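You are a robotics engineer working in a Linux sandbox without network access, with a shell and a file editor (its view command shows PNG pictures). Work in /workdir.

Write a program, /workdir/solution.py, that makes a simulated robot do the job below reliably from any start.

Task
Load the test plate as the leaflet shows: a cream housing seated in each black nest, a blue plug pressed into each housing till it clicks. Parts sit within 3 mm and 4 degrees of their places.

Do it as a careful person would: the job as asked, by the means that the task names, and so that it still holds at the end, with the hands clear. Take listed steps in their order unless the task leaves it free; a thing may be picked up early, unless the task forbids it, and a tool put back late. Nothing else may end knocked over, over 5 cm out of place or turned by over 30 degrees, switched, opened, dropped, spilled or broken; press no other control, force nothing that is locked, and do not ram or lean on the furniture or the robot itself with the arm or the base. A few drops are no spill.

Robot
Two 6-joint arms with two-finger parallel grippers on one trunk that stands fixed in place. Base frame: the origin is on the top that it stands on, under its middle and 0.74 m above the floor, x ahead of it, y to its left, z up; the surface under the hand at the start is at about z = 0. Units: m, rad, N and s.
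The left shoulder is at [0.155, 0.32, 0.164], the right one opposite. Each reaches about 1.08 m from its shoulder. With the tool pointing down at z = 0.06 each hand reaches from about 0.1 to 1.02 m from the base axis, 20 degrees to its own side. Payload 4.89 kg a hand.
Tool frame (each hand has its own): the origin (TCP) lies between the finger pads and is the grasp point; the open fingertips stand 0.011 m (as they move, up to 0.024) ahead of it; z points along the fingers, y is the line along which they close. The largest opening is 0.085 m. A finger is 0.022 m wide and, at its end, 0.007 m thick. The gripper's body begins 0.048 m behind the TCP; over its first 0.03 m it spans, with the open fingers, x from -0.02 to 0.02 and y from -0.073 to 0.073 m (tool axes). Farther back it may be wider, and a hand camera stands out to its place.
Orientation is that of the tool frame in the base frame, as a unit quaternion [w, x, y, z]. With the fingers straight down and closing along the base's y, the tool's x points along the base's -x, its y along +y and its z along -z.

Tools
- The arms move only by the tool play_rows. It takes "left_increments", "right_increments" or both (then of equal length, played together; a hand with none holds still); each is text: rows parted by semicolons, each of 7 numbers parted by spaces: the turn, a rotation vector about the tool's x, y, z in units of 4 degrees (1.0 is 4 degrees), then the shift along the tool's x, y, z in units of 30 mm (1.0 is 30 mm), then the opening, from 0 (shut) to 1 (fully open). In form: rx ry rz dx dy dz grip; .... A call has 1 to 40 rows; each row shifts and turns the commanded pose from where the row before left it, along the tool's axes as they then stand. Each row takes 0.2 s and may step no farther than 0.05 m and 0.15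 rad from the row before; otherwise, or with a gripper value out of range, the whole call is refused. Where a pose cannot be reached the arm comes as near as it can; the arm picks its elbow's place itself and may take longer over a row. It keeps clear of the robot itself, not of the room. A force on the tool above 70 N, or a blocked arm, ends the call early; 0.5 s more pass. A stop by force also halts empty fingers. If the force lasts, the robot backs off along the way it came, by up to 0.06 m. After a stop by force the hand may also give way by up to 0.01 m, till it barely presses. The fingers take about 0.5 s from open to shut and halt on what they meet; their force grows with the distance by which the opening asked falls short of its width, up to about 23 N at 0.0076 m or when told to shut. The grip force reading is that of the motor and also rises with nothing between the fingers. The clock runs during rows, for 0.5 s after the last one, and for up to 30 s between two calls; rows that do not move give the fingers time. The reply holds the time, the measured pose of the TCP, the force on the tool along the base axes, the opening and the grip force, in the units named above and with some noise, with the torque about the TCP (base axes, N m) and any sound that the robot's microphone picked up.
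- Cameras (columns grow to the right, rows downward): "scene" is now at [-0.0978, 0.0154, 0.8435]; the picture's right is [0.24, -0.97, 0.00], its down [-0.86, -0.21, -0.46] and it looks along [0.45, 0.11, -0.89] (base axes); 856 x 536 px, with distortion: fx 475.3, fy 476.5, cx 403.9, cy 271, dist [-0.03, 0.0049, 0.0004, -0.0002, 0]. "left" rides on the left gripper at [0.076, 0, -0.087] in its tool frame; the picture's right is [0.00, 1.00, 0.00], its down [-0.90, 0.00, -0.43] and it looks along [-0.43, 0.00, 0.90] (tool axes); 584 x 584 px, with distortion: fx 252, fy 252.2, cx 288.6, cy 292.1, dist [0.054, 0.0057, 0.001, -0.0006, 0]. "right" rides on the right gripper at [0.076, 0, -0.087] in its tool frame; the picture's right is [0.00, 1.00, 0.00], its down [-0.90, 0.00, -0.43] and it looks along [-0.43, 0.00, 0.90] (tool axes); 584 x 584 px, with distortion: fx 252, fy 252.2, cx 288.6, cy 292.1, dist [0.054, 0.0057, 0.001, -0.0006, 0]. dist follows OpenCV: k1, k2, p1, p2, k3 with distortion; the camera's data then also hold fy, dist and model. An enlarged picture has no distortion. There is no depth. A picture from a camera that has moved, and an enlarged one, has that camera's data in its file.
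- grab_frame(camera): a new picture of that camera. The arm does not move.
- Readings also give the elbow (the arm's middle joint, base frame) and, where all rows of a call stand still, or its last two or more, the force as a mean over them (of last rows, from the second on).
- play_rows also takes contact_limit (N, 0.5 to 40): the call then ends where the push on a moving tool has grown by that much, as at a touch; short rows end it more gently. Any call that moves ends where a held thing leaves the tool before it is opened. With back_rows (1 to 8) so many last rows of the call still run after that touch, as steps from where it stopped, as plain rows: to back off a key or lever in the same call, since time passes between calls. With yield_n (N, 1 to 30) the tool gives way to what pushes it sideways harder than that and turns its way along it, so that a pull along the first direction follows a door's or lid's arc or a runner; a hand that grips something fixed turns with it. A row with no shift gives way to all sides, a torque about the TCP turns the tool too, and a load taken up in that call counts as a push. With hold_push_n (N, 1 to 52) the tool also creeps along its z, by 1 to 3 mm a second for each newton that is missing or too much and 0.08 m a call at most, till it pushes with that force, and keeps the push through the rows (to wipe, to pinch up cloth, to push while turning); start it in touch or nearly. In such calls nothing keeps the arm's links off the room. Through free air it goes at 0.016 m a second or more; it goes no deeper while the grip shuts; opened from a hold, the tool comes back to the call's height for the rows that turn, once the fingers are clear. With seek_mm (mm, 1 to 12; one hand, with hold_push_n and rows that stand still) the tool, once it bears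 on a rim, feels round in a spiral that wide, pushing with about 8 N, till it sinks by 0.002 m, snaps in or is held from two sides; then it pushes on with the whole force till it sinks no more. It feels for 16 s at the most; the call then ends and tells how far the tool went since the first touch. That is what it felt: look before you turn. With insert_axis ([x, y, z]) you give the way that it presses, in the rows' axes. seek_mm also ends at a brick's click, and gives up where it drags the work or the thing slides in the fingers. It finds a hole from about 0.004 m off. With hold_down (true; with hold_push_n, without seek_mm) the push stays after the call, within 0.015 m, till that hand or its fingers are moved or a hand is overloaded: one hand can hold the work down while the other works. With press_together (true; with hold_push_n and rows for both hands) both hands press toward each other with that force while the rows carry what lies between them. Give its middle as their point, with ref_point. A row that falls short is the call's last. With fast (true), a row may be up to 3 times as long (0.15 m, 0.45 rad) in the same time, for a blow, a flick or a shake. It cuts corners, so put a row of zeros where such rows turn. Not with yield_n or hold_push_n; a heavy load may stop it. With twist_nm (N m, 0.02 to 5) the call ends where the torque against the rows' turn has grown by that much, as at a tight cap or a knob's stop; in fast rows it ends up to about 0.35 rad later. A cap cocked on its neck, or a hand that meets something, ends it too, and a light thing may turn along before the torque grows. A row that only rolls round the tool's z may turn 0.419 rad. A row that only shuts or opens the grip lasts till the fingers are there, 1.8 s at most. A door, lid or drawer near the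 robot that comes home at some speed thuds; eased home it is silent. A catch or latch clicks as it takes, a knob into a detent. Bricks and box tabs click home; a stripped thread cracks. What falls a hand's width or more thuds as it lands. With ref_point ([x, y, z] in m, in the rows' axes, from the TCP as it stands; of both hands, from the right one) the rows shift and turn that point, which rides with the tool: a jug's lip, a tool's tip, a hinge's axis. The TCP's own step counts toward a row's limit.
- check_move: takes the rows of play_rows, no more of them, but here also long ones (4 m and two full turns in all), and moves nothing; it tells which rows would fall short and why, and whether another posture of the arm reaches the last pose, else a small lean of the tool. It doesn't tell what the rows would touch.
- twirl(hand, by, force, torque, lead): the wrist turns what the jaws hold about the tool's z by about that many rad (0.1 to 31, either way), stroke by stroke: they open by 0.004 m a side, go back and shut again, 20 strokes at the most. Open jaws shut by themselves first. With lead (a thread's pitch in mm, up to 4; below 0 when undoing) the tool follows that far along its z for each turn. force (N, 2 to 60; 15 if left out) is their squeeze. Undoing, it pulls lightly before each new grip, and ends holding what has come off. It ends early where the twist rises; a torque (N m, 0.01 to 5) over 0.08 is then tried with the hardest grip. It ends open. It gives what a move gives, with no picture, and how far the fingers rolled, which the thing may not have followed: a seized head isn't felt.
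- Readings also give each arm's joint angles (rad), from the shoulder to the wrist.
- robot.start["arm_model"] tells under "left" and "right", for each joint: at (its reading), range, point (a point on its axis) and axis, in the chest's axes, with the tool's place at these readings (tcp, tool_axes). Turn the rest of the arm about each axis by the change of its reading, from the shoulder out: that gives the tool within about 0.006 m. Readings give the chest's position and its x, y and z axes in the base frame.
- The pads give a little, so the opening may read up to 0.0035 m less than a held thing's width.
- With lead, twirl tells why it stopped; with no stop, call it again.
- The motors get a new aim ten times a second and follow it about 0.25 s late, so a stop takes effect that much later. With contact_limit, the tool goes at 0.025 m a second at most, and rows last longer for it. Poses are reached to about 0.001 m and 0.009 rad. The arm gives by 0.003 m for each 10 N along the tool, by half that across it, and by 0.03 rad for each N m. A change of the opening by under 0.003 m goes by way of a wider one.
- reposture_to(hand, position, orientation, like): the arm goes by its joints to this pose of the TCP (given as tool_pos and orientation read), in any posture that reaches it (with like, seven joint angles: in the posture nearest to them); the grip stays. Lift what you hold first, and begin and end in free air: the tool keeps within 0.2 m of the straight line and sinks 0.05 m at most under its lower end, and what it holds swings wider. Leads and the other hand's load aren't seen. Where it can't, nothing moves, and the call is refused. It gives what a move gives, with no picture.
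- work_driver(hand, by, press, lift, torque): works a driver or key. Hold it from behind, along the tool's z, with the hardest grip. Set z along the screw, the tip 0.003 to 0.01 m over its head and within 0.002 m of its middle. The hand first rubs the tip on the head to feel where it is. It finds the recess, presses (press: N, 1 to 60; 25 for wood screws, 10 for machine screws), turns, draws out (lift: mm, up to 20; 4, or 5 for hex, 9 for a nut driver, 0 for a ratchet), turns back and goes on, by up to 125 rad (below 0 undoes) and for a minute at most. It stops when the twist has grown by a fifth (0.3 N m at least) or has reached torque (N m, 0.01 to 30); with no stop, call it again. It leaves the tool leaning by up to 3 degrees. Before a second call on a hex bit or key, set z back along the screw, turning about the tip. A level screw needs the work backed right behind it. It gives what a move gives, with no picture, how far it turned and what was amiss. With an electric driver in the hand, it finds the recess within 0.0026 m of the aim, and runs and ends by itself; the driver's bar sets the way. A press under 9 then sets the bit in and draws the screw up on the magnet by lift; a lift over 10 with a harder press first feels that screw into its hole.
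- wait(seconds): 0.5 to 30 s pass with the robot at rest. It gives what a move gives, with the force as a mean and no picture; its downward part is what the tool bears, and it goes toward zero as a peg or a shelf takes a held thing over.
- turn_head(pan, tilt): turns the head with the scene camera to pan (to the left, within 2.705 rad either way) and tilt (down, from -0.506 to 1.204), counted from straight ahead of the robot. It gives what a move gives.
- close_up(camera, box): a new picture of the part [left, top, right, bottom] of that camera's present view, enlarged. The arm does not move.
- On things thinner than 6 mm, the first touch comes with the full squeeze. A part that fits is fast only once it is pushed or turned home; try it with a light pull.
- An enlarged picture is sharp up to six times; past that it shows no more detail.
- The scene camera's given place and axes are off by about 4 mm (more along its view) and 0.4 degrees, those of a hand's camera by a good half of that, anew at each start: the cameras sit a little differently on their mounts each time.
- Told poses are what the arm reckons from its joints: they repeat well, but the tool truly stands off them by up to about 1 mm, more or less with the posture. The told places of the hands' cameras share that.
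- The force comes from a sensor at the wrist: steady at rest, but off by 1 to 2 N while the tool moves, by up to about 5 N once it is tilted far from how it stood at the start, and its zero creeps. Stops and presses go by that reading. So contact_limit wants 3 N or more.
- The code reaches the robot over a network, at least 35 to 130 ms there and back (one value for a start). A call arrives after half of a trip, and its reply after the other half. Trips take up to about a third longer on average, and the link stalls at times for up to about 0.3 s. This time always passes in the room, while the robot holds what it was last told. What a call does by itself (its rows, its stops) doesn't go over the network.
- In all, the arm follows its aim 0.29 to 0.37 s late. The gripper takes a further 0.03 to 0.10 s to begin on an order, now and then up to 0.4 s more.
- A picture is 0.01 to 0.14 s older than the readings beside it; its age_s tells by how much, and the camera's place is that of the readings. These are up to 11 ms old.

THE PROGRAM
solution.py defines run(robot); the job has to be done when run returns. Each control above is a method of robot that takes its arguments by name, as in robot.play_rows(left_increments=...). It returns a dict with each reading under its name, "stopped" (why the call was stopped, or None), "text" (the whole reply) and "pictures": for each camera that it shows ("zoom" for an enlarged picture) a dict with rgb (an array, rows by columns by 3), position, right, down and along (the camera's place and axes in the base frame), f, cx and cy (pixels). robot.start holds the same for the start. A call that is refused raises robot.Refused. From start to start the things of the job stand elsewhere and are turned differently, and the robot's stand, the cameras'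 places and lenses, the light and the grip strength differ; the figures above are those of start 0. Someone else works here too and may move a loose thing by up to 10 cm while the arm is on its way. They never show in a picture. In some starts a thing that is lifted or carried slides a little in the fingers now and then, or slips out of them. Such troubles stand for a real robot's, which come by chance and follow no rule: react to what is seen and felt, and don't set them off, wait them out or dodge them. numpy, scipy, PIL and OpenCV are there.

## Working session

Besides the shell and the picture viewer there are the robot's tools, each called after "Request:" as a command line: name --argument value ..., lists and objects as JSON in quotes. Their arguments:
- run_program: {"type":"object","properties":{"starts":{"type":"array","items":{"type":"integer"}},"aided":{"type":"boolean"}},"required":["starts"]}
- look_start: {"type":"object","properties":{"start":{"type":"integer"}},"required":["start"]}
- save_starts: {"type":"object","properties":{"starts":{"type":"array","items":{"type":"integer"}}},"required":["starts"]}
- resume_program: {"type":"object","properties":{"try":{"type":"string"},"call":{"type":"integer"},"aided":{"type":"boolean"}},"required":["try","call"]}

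Start 0 reads:
t: 0.0
left_tool_pos: [0.4056, 0.5612, 0.3282]
left_orientation: [0.0, 0.001, 1.0, 0.0]
left_ft_force: [0.0, 0.0, 0.0]
left_wrist_torque: [0.0, 0.0, 0.0]
left_opening: 0.0852
left_gripper_force: 0.1
left_joint angles: [-0.756, -0.344, 0.0, 1.899, 1.555, 1.571, -0.759]
left_elbow: [-0.04, 0.3161, 0.5641]
right_tool_pos: [0.3831, 0.0648, 0.3896]
right_orientation: [0.0, 0.0, 1.0, 0.0]
right_ft_force: [0.0, 0.0, 0.0]
right_wrist_torque: [0.0, 0.0, 0.0]
right_opening: 0.0852
right_gripper_force: 0.1
right_joint angles: [0.75, 0.185, 0.0, 1.258, 1.443, 1.571, 0.75]
right_elbow: [0.112, -0.362, 0.5823]
chest position: [0.0001, -0.0, 0.1637]
chest axes: [[1.0, 0.0, 0.0], [0.0, 1.0, 0.0], [0.0, 0.0, 1.0]]
head pan, tilt: [0.243, 1.093]
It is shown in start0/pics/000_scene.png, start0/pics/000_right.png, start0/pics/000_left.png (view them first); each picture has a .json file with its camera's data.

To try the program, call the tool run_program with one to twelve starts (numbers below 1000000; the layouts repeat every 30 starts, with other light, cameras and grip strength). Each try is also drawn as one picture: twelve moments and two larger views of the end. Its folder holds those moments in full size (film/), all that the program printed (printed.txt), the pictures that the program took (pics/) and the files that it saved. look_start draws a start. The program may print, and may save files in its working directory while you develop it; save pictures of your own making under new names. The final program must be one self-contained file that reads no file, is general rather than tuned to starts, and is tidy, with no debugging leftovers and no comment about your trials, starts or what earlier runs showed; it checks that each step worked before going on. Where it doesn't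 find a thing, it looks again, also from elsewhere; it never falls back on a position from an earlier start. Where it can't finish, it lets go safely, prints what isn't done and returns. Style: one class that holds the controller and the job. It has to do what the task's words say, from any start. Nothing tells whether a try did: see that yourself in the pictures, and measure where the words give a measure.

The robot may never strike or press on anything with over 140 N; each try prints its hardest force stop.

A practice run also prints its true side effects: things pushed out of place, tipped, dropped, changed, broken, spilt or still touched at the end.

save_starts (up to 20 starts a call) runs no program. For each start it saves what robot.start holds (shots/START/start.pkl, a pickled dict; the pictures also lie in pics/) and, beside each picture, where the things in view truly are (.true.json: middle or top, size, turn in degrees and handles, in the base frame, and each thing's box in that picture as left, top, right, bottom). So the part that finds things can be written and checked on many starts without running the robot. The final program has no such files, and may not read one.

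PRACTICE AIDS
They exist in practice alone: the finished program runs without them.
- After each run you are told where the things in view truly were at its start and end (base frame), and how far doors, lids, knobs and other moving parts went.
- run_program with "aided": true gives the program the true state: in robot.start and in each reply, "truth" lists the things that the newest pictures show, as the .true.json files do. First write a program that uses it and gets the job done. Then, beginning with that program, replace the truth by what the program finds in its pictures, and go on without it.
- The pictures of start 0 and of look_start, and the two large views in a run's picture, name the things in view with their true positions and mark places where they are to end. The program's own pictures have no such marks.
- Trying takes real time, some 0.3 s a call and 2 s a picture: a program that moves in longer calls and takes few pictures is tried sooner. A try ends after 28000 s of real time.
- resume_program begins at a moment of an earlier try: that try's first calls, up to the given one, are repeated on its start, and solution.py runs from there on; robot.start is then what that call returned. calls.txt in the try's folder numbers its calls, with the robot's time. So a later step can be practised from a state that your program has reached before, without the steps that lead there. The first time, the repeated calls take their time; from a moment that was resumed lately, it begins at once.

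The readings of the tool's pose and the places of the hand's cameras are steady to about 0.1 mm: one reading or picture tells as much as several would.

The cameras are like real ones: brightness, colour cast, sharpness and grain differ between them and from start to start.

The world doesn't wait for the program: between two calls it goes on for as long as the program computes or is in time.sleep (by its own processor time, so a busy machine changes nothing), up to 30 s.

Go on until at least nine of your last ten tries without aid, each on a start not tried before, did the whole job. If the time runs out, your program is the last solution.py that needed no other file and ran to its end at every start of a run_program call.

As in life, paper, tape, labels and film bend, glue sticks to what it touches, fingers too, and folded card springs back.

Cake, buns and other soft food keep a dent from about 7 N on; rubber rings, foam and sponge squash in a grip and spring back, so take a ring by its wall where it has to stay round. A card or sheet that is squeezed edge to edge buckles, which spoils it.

```bash
cd /workdir; ls -laR . | head -50; cat start0/pics/*.json; nproc; free -g; python3 -V
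```

```text
.:
total 16
drwxr-xr-x  4 agent agent 4096 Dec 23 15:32 .
drwxr-xr-x 22 root  root  4096 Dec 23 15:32 ..
drwxr-xr-x  2 agent agent 4096 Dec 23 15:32 pics
drwxr-xr-x  3 agent agent 4096 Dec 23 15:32 start0

./pics:
total 8
drwxr-xr-x 2 agent agent 4096 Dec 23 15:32 .
drwxr-xr-x 4 agent agent 4096 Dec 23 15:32 ..

./start0:
total 12
drwxr-xr-x 3 agent agent 4096 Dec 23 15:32 .
drwxr-xr-x 4 agent agent 4096 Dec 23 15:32 ..
drwxr-xr-x 2 agent agent 4096 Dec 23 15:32 pics

./start0/pics:
total 1448
drwxr-xr-x 2 agent agent   4096 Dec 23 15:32 .
drwxr-xr-x 3 agent agent   4096 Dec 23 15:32 ..
-rw-r--r-- 1 agent agent    270 Jan  1  1970 000_left.json
-rw-r--r-- 1 agent agent 458632 Jan  1  1970 000_left.png
-rw-r--r-- 1 agent agent    271 Jan  1  1970 000_right.json
-rw-r--r-- 1 agent agent 399618 Jan  1  1970 000_right.png
-rw-r--r-- 1 agent agent    276 Jan  1  1970 000_scene.json
-rw-r--r-- 1 agent agent 598689 Jan  1  1970 000_scene.png
{"position": [0.3306, 0.5616, 0.4137], "right": [0.002, 1.0, 0.0003], "down": [0.9022, -0.002, 0.4312], "along": [0.4312, -0.0006, -0.9022], "f": 252.0, "cx": 288.6, "cy": 292.1, "fy": 252.2, "dist": [0.054, 0.0057, 0.001, -0.0006, 0], "model": "radial", "age_s": 0.034}{"position": [0.3083, 0.0638, 0.4763], "right": [-0.0004, 1.0, 0.0006], "down": [0.9026, 0.0001, 0.4304], "along": [0.4304, 0.0007, -0.9026], "f": 252.0, "cx": 288.6, "cy": 292.1, "fy": 252.2, "dist": [0.054, 0.0057, 0.001, -0.0006, 0], "model": "radial", "age_s": 0.017}{"position": [-0.0978, 0.0154, 0.8435], "right": [0.2404, -0.9707, 0.0], "down": [-0.8621, -0.2135, -0.4596], "along": [0.4461, 0.1105, -0.8881], "f": 475.3, "cx": 403.9, "cy": 271.0, "fy": 476.5, "dist": [-0.03, 0.0049, 0.0004, -0.0002, 0], "model": "radial", "age_s": 0.023}2
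               total        used        free      shared  buff/cache   available
Mem:               3           0           3           0           0           3
Swap:              0           0           0
Python 3.13.15
```

View /workdir/start0/pics/000_scene.png

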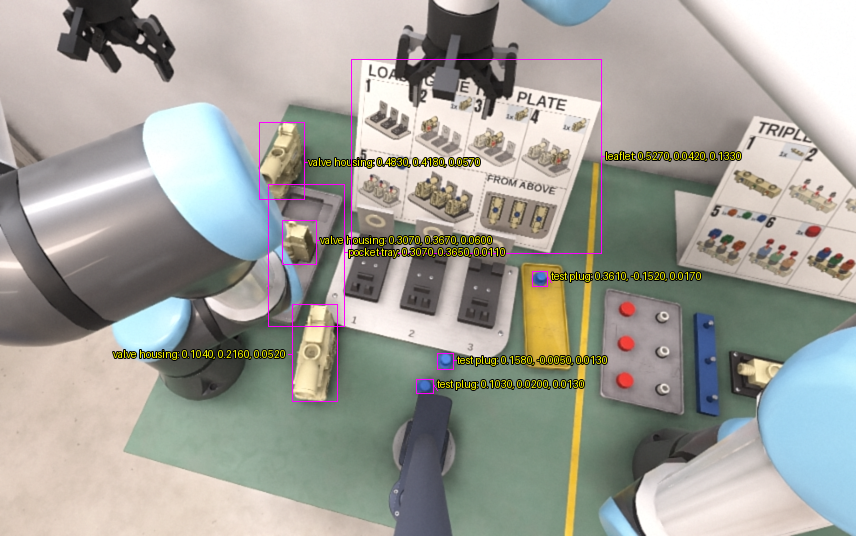

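View /workdir/start0/pics/000_right.png

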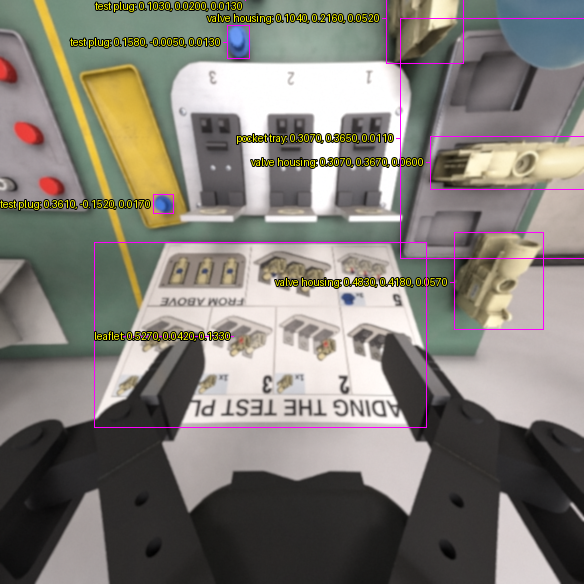

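View /workdir/start0/pics/000_left.png

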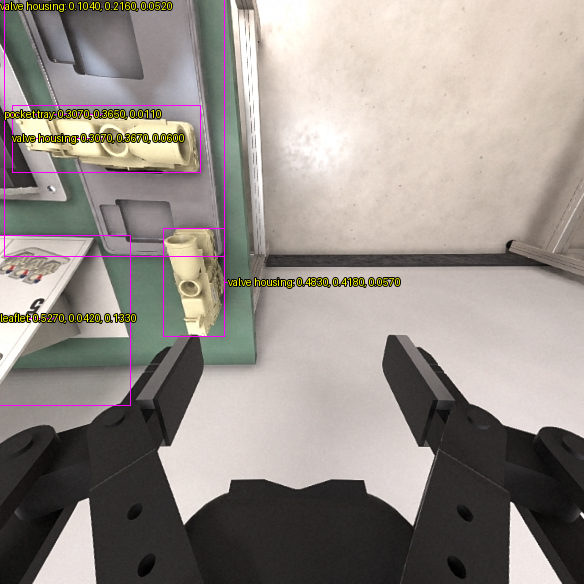

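Request:
save_starts --starts '[0,1,2,3,4,5,6,7,8,9,10,11,12,13,14]'

```text
shots/0: start.pkl, pics/000_scene.true.json, pics/000_right.true.json, pics/000_left.true.json
shots/1: start.pkl, pics/000_scene.true.json, pics/000_right.true.json, pics/000_left.true.json
shots/2: start.pkl, pics/000_scene.true.json, pics/000_right.true.json, pics/000_left.true.json
shots/3: start.pkl, pics/000_scene.true.json, pics/000_right.true.json, pics/000_left.true.json
shots/4: start.pkl, pics/000_scene.true.json, pics/000_right.true.json, pics/000_left.true.json
shots/5: start.pkl, pics/000_scene.true.json, pics/000_right.true.json, pics/000_left.true.json
shots/6: start.pkl, pics/000_scene.true.json, pics/000_right.true.json, pics/000_left.true.json
shots/7: start.pkl, pics/000_scene.true.json, pics/000_right.true.json, pics/000_left.true.json
shots/8: start.pkl, pics/000_scene.true.json, pics/000_right.true.json, pics/000_left.true.json
shots/9: start.pkl, pics/000_scene.true.json, pics/000_right.true.json, pics/000_left.true.json
shots/10: start.pkl, pics/000_scene.true.json, pics/000_right.true.json, pics/000_left.true.json
shots/11: start.pkl, pics/000_scene.true.json, pics/000_right.true.json, pics/000_left.true.json
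shots/12: start.pkl, pics/000_scene.true.json, pics/000_right.true.json, pics/000_left.true.json
shots/13: start.pkl, pics/000_scene.true.json, pics/000_right.true.json, pics/000_left.true.json
shots/14: start.pkl, pics/000_scene.true.json, pics/000_right.true.json, pics/000_left.true.json
```

Request:
look_start --start 1

```text
t: 0.0
left_tool_pos: [0.5087, 0.5131, 0.311]
left_orientation: [0.0, 0.0, 1.0, 0.0]
left_ft_force: [0.0, 0.0, 0.0]
left_wrist_torque: [0.0, 0.0, 0.0]
left_opening: 0.0853
left_gripper_force: 0.1
left_joint angles: [-0.501, -0.124, 0.0, 1.778, 1.656, 1.571, -0.503]
left_elbow: [0.0171, 0.3892, 0.586]
right_tool_pos: [0.3852, 0.0491, 0.3983]
right_orientation: [0.0, 0.0, 1.0, 0.0]
right_ft_force: [0.0, 0.0, 0.0]
right_wrist_torque: [0.0, 0.0, 0.0]
right_opening: 0.0853
right_gripper_force: 0.1
right_joint angles: [0.728, 0.159, 0.0, 1.267, 1.426, 1.571, 0.728]
right_elbow: [0.105, -0.3699, 0.5842]
chest position: [-0.0001, -0.0, 0.164]
chest axes: [[1.0, 0.0, 0.0], [0.0, 1.0, 0.0], [0.0, 0.0, 1.0]]
head pan, tilt: [0.429, 1.07]
pictures: runs/002_start1/pics/000_scene.png, runs/002_start1/pics/000_right.png, runs/002_start1/pics/000_left.png
```

Request:
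save_starts --starts '[15,16,17,18,19,20,21,22,23,24,25,26,27,28,29]'

```text
shots/15: start.pkl, pics/000_scene.true.json, pics/000_right.true.json, pics/000_left.true.json
shots/16: start.pkl, pics/000_scene.true.json, pics/000_right.true.json, pics/000_left.true.json
shots/17: start.pkl, pics/000_scene.true.json, pics/000_right.true.json, pics/000_left.true.json
shots/18: start.pkl, pics/000_scene.true.json, pics/000_right.true.json, pics/000_left.true.json
shots/19: start.pkl, pics/000_scene.true.json, pics/000_right.true.json, pics/000_left.true.json
shots/20: start.pkl, pics/000_scene.true.json, pics/000_right.true.json, pics/000_left.true.json
shots/21: start.pkl, pics/000_scene.true.json, pics/000_right.true.json, pics/000_left.true.json
shots/22: start.pkl, pics/000_scene.true.json, pics/000_right.true.json, pics/000_left.true.json
shots/23: start.pkl, pics/000_scene.true.json, pics/000_right.true.json, pics/000_left.true.json
shots/24: start.pkl, pics/000_scene.true.json, pics/000_right.true.json, pics/000_left.true.json
shots/25: start.pkl, pics/000_scene.true.json, pics/000_right.true.json, pics/000_left.true.json
shots/26: start.pkl, pics/000_scene.true.json, pics/000_right.true.json, pics/000_left.true.json
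shots/27: start.pkl, pics/000_scene.true.json, pics/000_right.true.json, pics/000_left.true.json
shots/28: start.pkl, pics/000_scene.true.json, pics/000_right.true.json, pics/000_left.true.json
shots/29: start.pkl, pics/000_scene.true.json, pics/000_right.true.json, pics/000_left.true.json
```

```bash
cd /workdir; ls shots/0 shots/0/pics; cat shots/0/pics/000_scene.true.json; echo; cat shots/0/pics/000_right.true.json; python3 -c "
import pickle
d=pickle.load(open('shots/0/start.pkl','rb'))
for k,v in d.items():
    if k=='pictures':
        for c,p in v.items(): print(c,{a:(b.shape if a=='rgb' else b) for a,b in p.items()})
    else: print(k,repr(v))
"
```

```text
shots/0:
pics
start.pkl

shots/0/pics:
000_left.json
000_left.png
000_left.true.json
000_right.json
000_right.png
000_right.true.json
000_scene.json
000_scene.png
000_scene.true.json
{"time_s": 0.0, "things": [{"name": "valve housing", "centre": [0.104, 0.216, 0.052], "size": [0.148, 0.052, 0.104], "yaw": 8.0, "tilt": 0, "foot_top_z": [0.0, 0.104], "box": [292, 304, 337, 401]}, {"name": "valve housing", "centre": [0.307, 0.367, 0.06], "size": [0.148, 0.052, 0.104], "yaw": -91.0, "tilt": 0, "foot_top_z": [0.007, 0.113], "box": [282, 220, 316, 264]}, {"name": "valve housing", "centre": [0.483, 0.418, 0.057], "size": [0.148, 0.052, 0.104], "yaw": 0.0, "tilt": 7, "foot_top_z": [-0.003, 0.117], "box": [259, 122, 304, 199]}, {"name": "test plug", "centre": [0.361, -0.152, 0.017], "size": [0.029, 0.029, 0.026], "yaw": -5.0, "tilt": 0, "foot_top_z": [0.004, 0.03], "box": [532, 271, 547, 286]}, {"name": "test plug", "centre": [0.103, 0.02, 0.013], "size": [0.029, 0.029, 0.026], "yaw": 11.0, "tilt": 0, "foot_top_z": [0.0, 0.026], "box": [416, 379, 433, 393]}, {"name": "test plug", "centre": [0.158, -0.005, 0.013], "size":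 [0.029, 0.029, 0.026], "yaw": 151.0, "tilt": 0, "foot_top_z": [0.0, 0.026], "box": [437, 353, 453, 369]}, {"name": "leaflet", "centre": [0.527, 0.042, 0.133], "size": [0.42, 0.193, 0.265], "yaw": -90.0, "tilt": 0, "foot_top_z": [0.0, 0.265], "box": [351, 59, 601, 253]}, {"name": "pocket tray", "centre": [0.307, 0.365, 0.011], "size": [0.18, 0.296, 0.022], "yaw": -91.0, "tilt": 0, "foot_top_z": [0.0, 0.022], "box": [268, 184, 344, 326]}]}
{"time_s": 0.0, "things": [{"name": "valve housing", "centre": [0.104, 0.216, 0.052], "size": [0.148, 0.052, 0.104], "yaw": 8.0, "tilt": 0, "foot_top_z": [0.0, 0.104], "box": [386, -14, 463, 63]}, {"name": "valve housing", "centre": [0.307, 0.367, 0.06], "size": [0.148, 0.052, 0.104], "yaw": -91.0, "tilt": 0, "foot_top_z": [0.007, 0.113], "box": [430, 136, 593, 189]}, {"name": "valve housing", "centre": [0.483, 0.418, 0.057], "size": [0.148, 0.052, 0.104], "yaw": 0.0, "tilt": 7, "foot_top_z": [-0.003, 0.117], "box": [454, 232, 543, 329]}, {"name": "test plug", "centre": [0.361, -0.152, 0.017], "size": [0.029, 0.029, 0.026], "yaw": -5.0, "tilt": 0, "foot_top_z": [0.004, 0.03], "box": [153, 194, 173, 213]}, {"name": "test plug", "centre": [0.103, 0.02, 0.013], "size": [0.029, 0.029, 0.026], "yaw": 11.0, "tilt": 0, "foot_top_z": [0.0, 0.026], "box": [249, -7, 261, -3]}, {"name": "test plug", "centre": [0.158, -0.005, 0.013], "size": [0.029, 0.029, 0.026], "yaw": 151.0, "tilt": 0, "foot_top_z": [0.0, 0.026], "box": [227, 25, 249, 58]}, {"name": "leaflet", "centre": [0.527, 0.042, 0.133], "size": [0.42, 0.193, 0.265], "yaw": -90.0, "tilt": 0, "foot_top_z": [0.0, 0.265], "box": [94, 242, 426, 427]}, {"name": "pocket tray", "centre": [0.307, 0.365, 0.011], "size": [0.18, 0.296, 0.022], "yaw": -91.0, "tilt": 0, "foot_top_z": [0.0, 0.022], "box":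 [400, 18, 604, 258]}]}stopped None
text 't: 0.0\nleft_tool_pos: [0.4056, 0.5612, 0.3282]\nleft_orientation: [0.0, 0.001, 1.0, 0.0]\nleft_ft_force: [0.0, 0.0, 0.0]\nleft_wrist_torque: [0.0, 0.0, 0.0]\nleft_opening: 0.0852\nleft_gripper_force: 0.1\nleft_joint angles: [-0.756, -0.344, 0.0, 1.899, 1.555, 1.571, -0.759]\nleft_elbow: [-0.04, 0.3161, 0.5641]\nright_tool_pos: [0.3831, 0.0648, 0.3896]\nright_orientation: [0.0, 0.0, 1.0, 0.0]\nright_ft_force: [0.0, 0.0, 0.0]\nright_wrist_torque: [0.0, 0.0, 0.0]\nright_opening: 0.0852\nright_gripper_force: 0.1\nright_joint angles: [0.75, 0.185, 0.0, 1.258, 1.443, 1.571, 0.75]\nright_elbow: [0.112, -0.362, 0.5823]\nchest position: [0.0001, -0.0, 0.1637]\nchest axes: [[1.0, 0.0, 0.0], [0.0, 1.0, 0.0], [0.0, 0.0, 1.0]]\nhead pan, tilt: [0.243, 1.093]'
t 0.0
left_tool_pos [0.4056, 0.5612, 0.3282]
left_orientation [0.0, 0.001, 1.0, 0.0]
left_ft_force [0.0, 0.0, 0.0]
left_wrist_torque [0.0, 0.0, 0.0]
left_opening 0.0852
left_gripper_force 0.1
left_joint angles [-0.756, -0.344, 0.0, 1.899, 1.555, 1.571, -0.759]
left_elbow [-0.04, 0.3161, 0.5641]
right_tool_pos [0.3831, 0.0648, 0.3896]
right_orientation [0.0, 0.0, 1.0, 0.0]
right_ft_force [0.0, 0.0, 0.0]
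right_wrist_torque [0.0, 0.0, 0.0]
right_opening 0.0852
right_gripper_force 0.1
right_joint angles [0.75, 0.185, 0.0, 1.258, 1.443, 1.571, 0.75]
right_elbow [0.112, -0.362, 0.5823]
chest position [0.0001, -0.0, 0.1637]
chest axes [[1.0, 0.0, 0.0], [0.0, 1.0, 0.0], [0.0, 0.0, 1.0]]
head pan, tilt [0.243, 1.093]
scene {'position': array([-0.0978,  0.0154,  0.8435]), 'right': array([ 0.2404, -0.9707,  0.    ]), 'down': array([-0.8621, -0.2135, -0.4596]), 'along': array([ 0.4461,  0.1105, -0.8881]), 'f': 475.3, 'cx': 403.9, 'cy': 271.0, 'fy': 476.5, 'dist': array([-0.03  ,  0.0049,  0.0004, -0.0002,  0.    ]), 'model': 'radial', 'age_s': 0.023, 'rgb': (536, 856, 3)}
right {'position': array([0.3083, 0.0638, 0.4763]), 'right': array([-4.e-04,  1.e+00,  6.e-04]), 'down': array([9.026e-01, 1.000e-04, 4.304e-01]), 'along': array([ 4.304e-01,  7.000e-04, -9.026e-01]), 'f': 252.0, 'cx': 288.6, 'cy': 292.1, 'fy': 252.2, 'dist': array([ 0.054 ,  0.0057,  0.001 , -0.0006,  0.    ]), 'model': 'radial', 'age_s': 0.017, 'rgb': (584, 584, 3)}
left {'position': array([0.3306, 0.5616, 0.4137]), 'right': array([2.e-03, 1.e+00, 3.e-04]), 'down': array([ 0.9022, -0.002 ,  0.4312]), 'along': array([ 4.312e-01, -6.000e-04, -9.022e-01]), 'f': 252.0, 'cx': 288.6, 'cy': 292.1, 'fy': 252.2, 'dist': array([ 0.054 ,  0.0057,  0.001 , -0.0006,  0.    ]), 'model': 'radial', 'age_s': 0.034, 'rgb': (584, 584, 3)}
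arm_model {'left': {'at': [-0.75608, -0.34435, 0.0, 1.89944, 1.55474, 1.5701, -0.75852], 'range': [[-2.96706, 2.96706], [-1.65806, 1.95477], [0.0, 0.0], [0.03491, 2.86234], [-1.15192, 4.76475], [-2.96706, 2.96706], [-3.05433, 3.05433]], 'point': [[0.06, 0.42, 0.0], [0.1547, 0.3196, 0.0], [0.1547, 0.3196, 0.0], [-0.0396, 0.3165, 0.4001], [0.2455, 0.5854, 0.4063], [0.3327, 0.493, 0.4063], [0.4055, 0.5615, 0.3063]], 'axis': [[0.0, 0.0, -1.0], [-0.6861, 0.7275, 0.0], [0.0, 0.0, 0.0], [-0.6861, 0.7275, 0.0], [0.6861, -0.7275, 0.0], [0.7275, 0.6861, -0.0002], [-0.0003, 0.0007, 1.0]], 'slides': [False, False, False, False, False, False, False], 'tcp': [0.4055, 0.5614, 0.1642], 'tool_axes': [[-1.0, 0.0024, -0.0003], [0.0024, 1.0, -0.0007], [0.0003, -0.0007, -1.0]]}, 'right': {'at': [0.75067, 0.185, 0.0, 1.25838, 1.44286, 1.5708, 0.75032], 'range': [[-2.96706, 2.96706], [-1.65806, 1.95477], [0.0, 0.0], [0.03491, 2.86234], [-1.15192, 4.76475], [-2.96706, 2.96706], [-3.05433, 3.05433]], 'point': [[0.06, -0.42, 0.0], [-0.0341, -0.3191, 0.0], [-0.0341, -0.3191, 0.0], [0.1124, -0.3616, 0.4178], [0.3967, -0.0963, 0.4676], [0.3101, -0.0035, 0.4676], [0.3832, 0.0647, 0.3675]], 'axis': [[0.0, 0.0, 1.0], [-0.6821, 0.7312, 0.0], [0.0, 0.0, 0.0], [-0.6821, 0.7312, 0.0], [0.6821, -0.7312, 0.0], [-0.7312, -0.6821, 0.0005], [-0.0004, -0.0003, -1.0]], 'slides': [False, False, False, False, False, False, False], 'tcp': [0.3831, 0.0647, 0.2255], 'tool_axes': [[-1.0, -0.0002, 0.0004], [-0.0002, 1.0, -0.0003], [-0.0004, -0.0003, -1.0]]}}
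```

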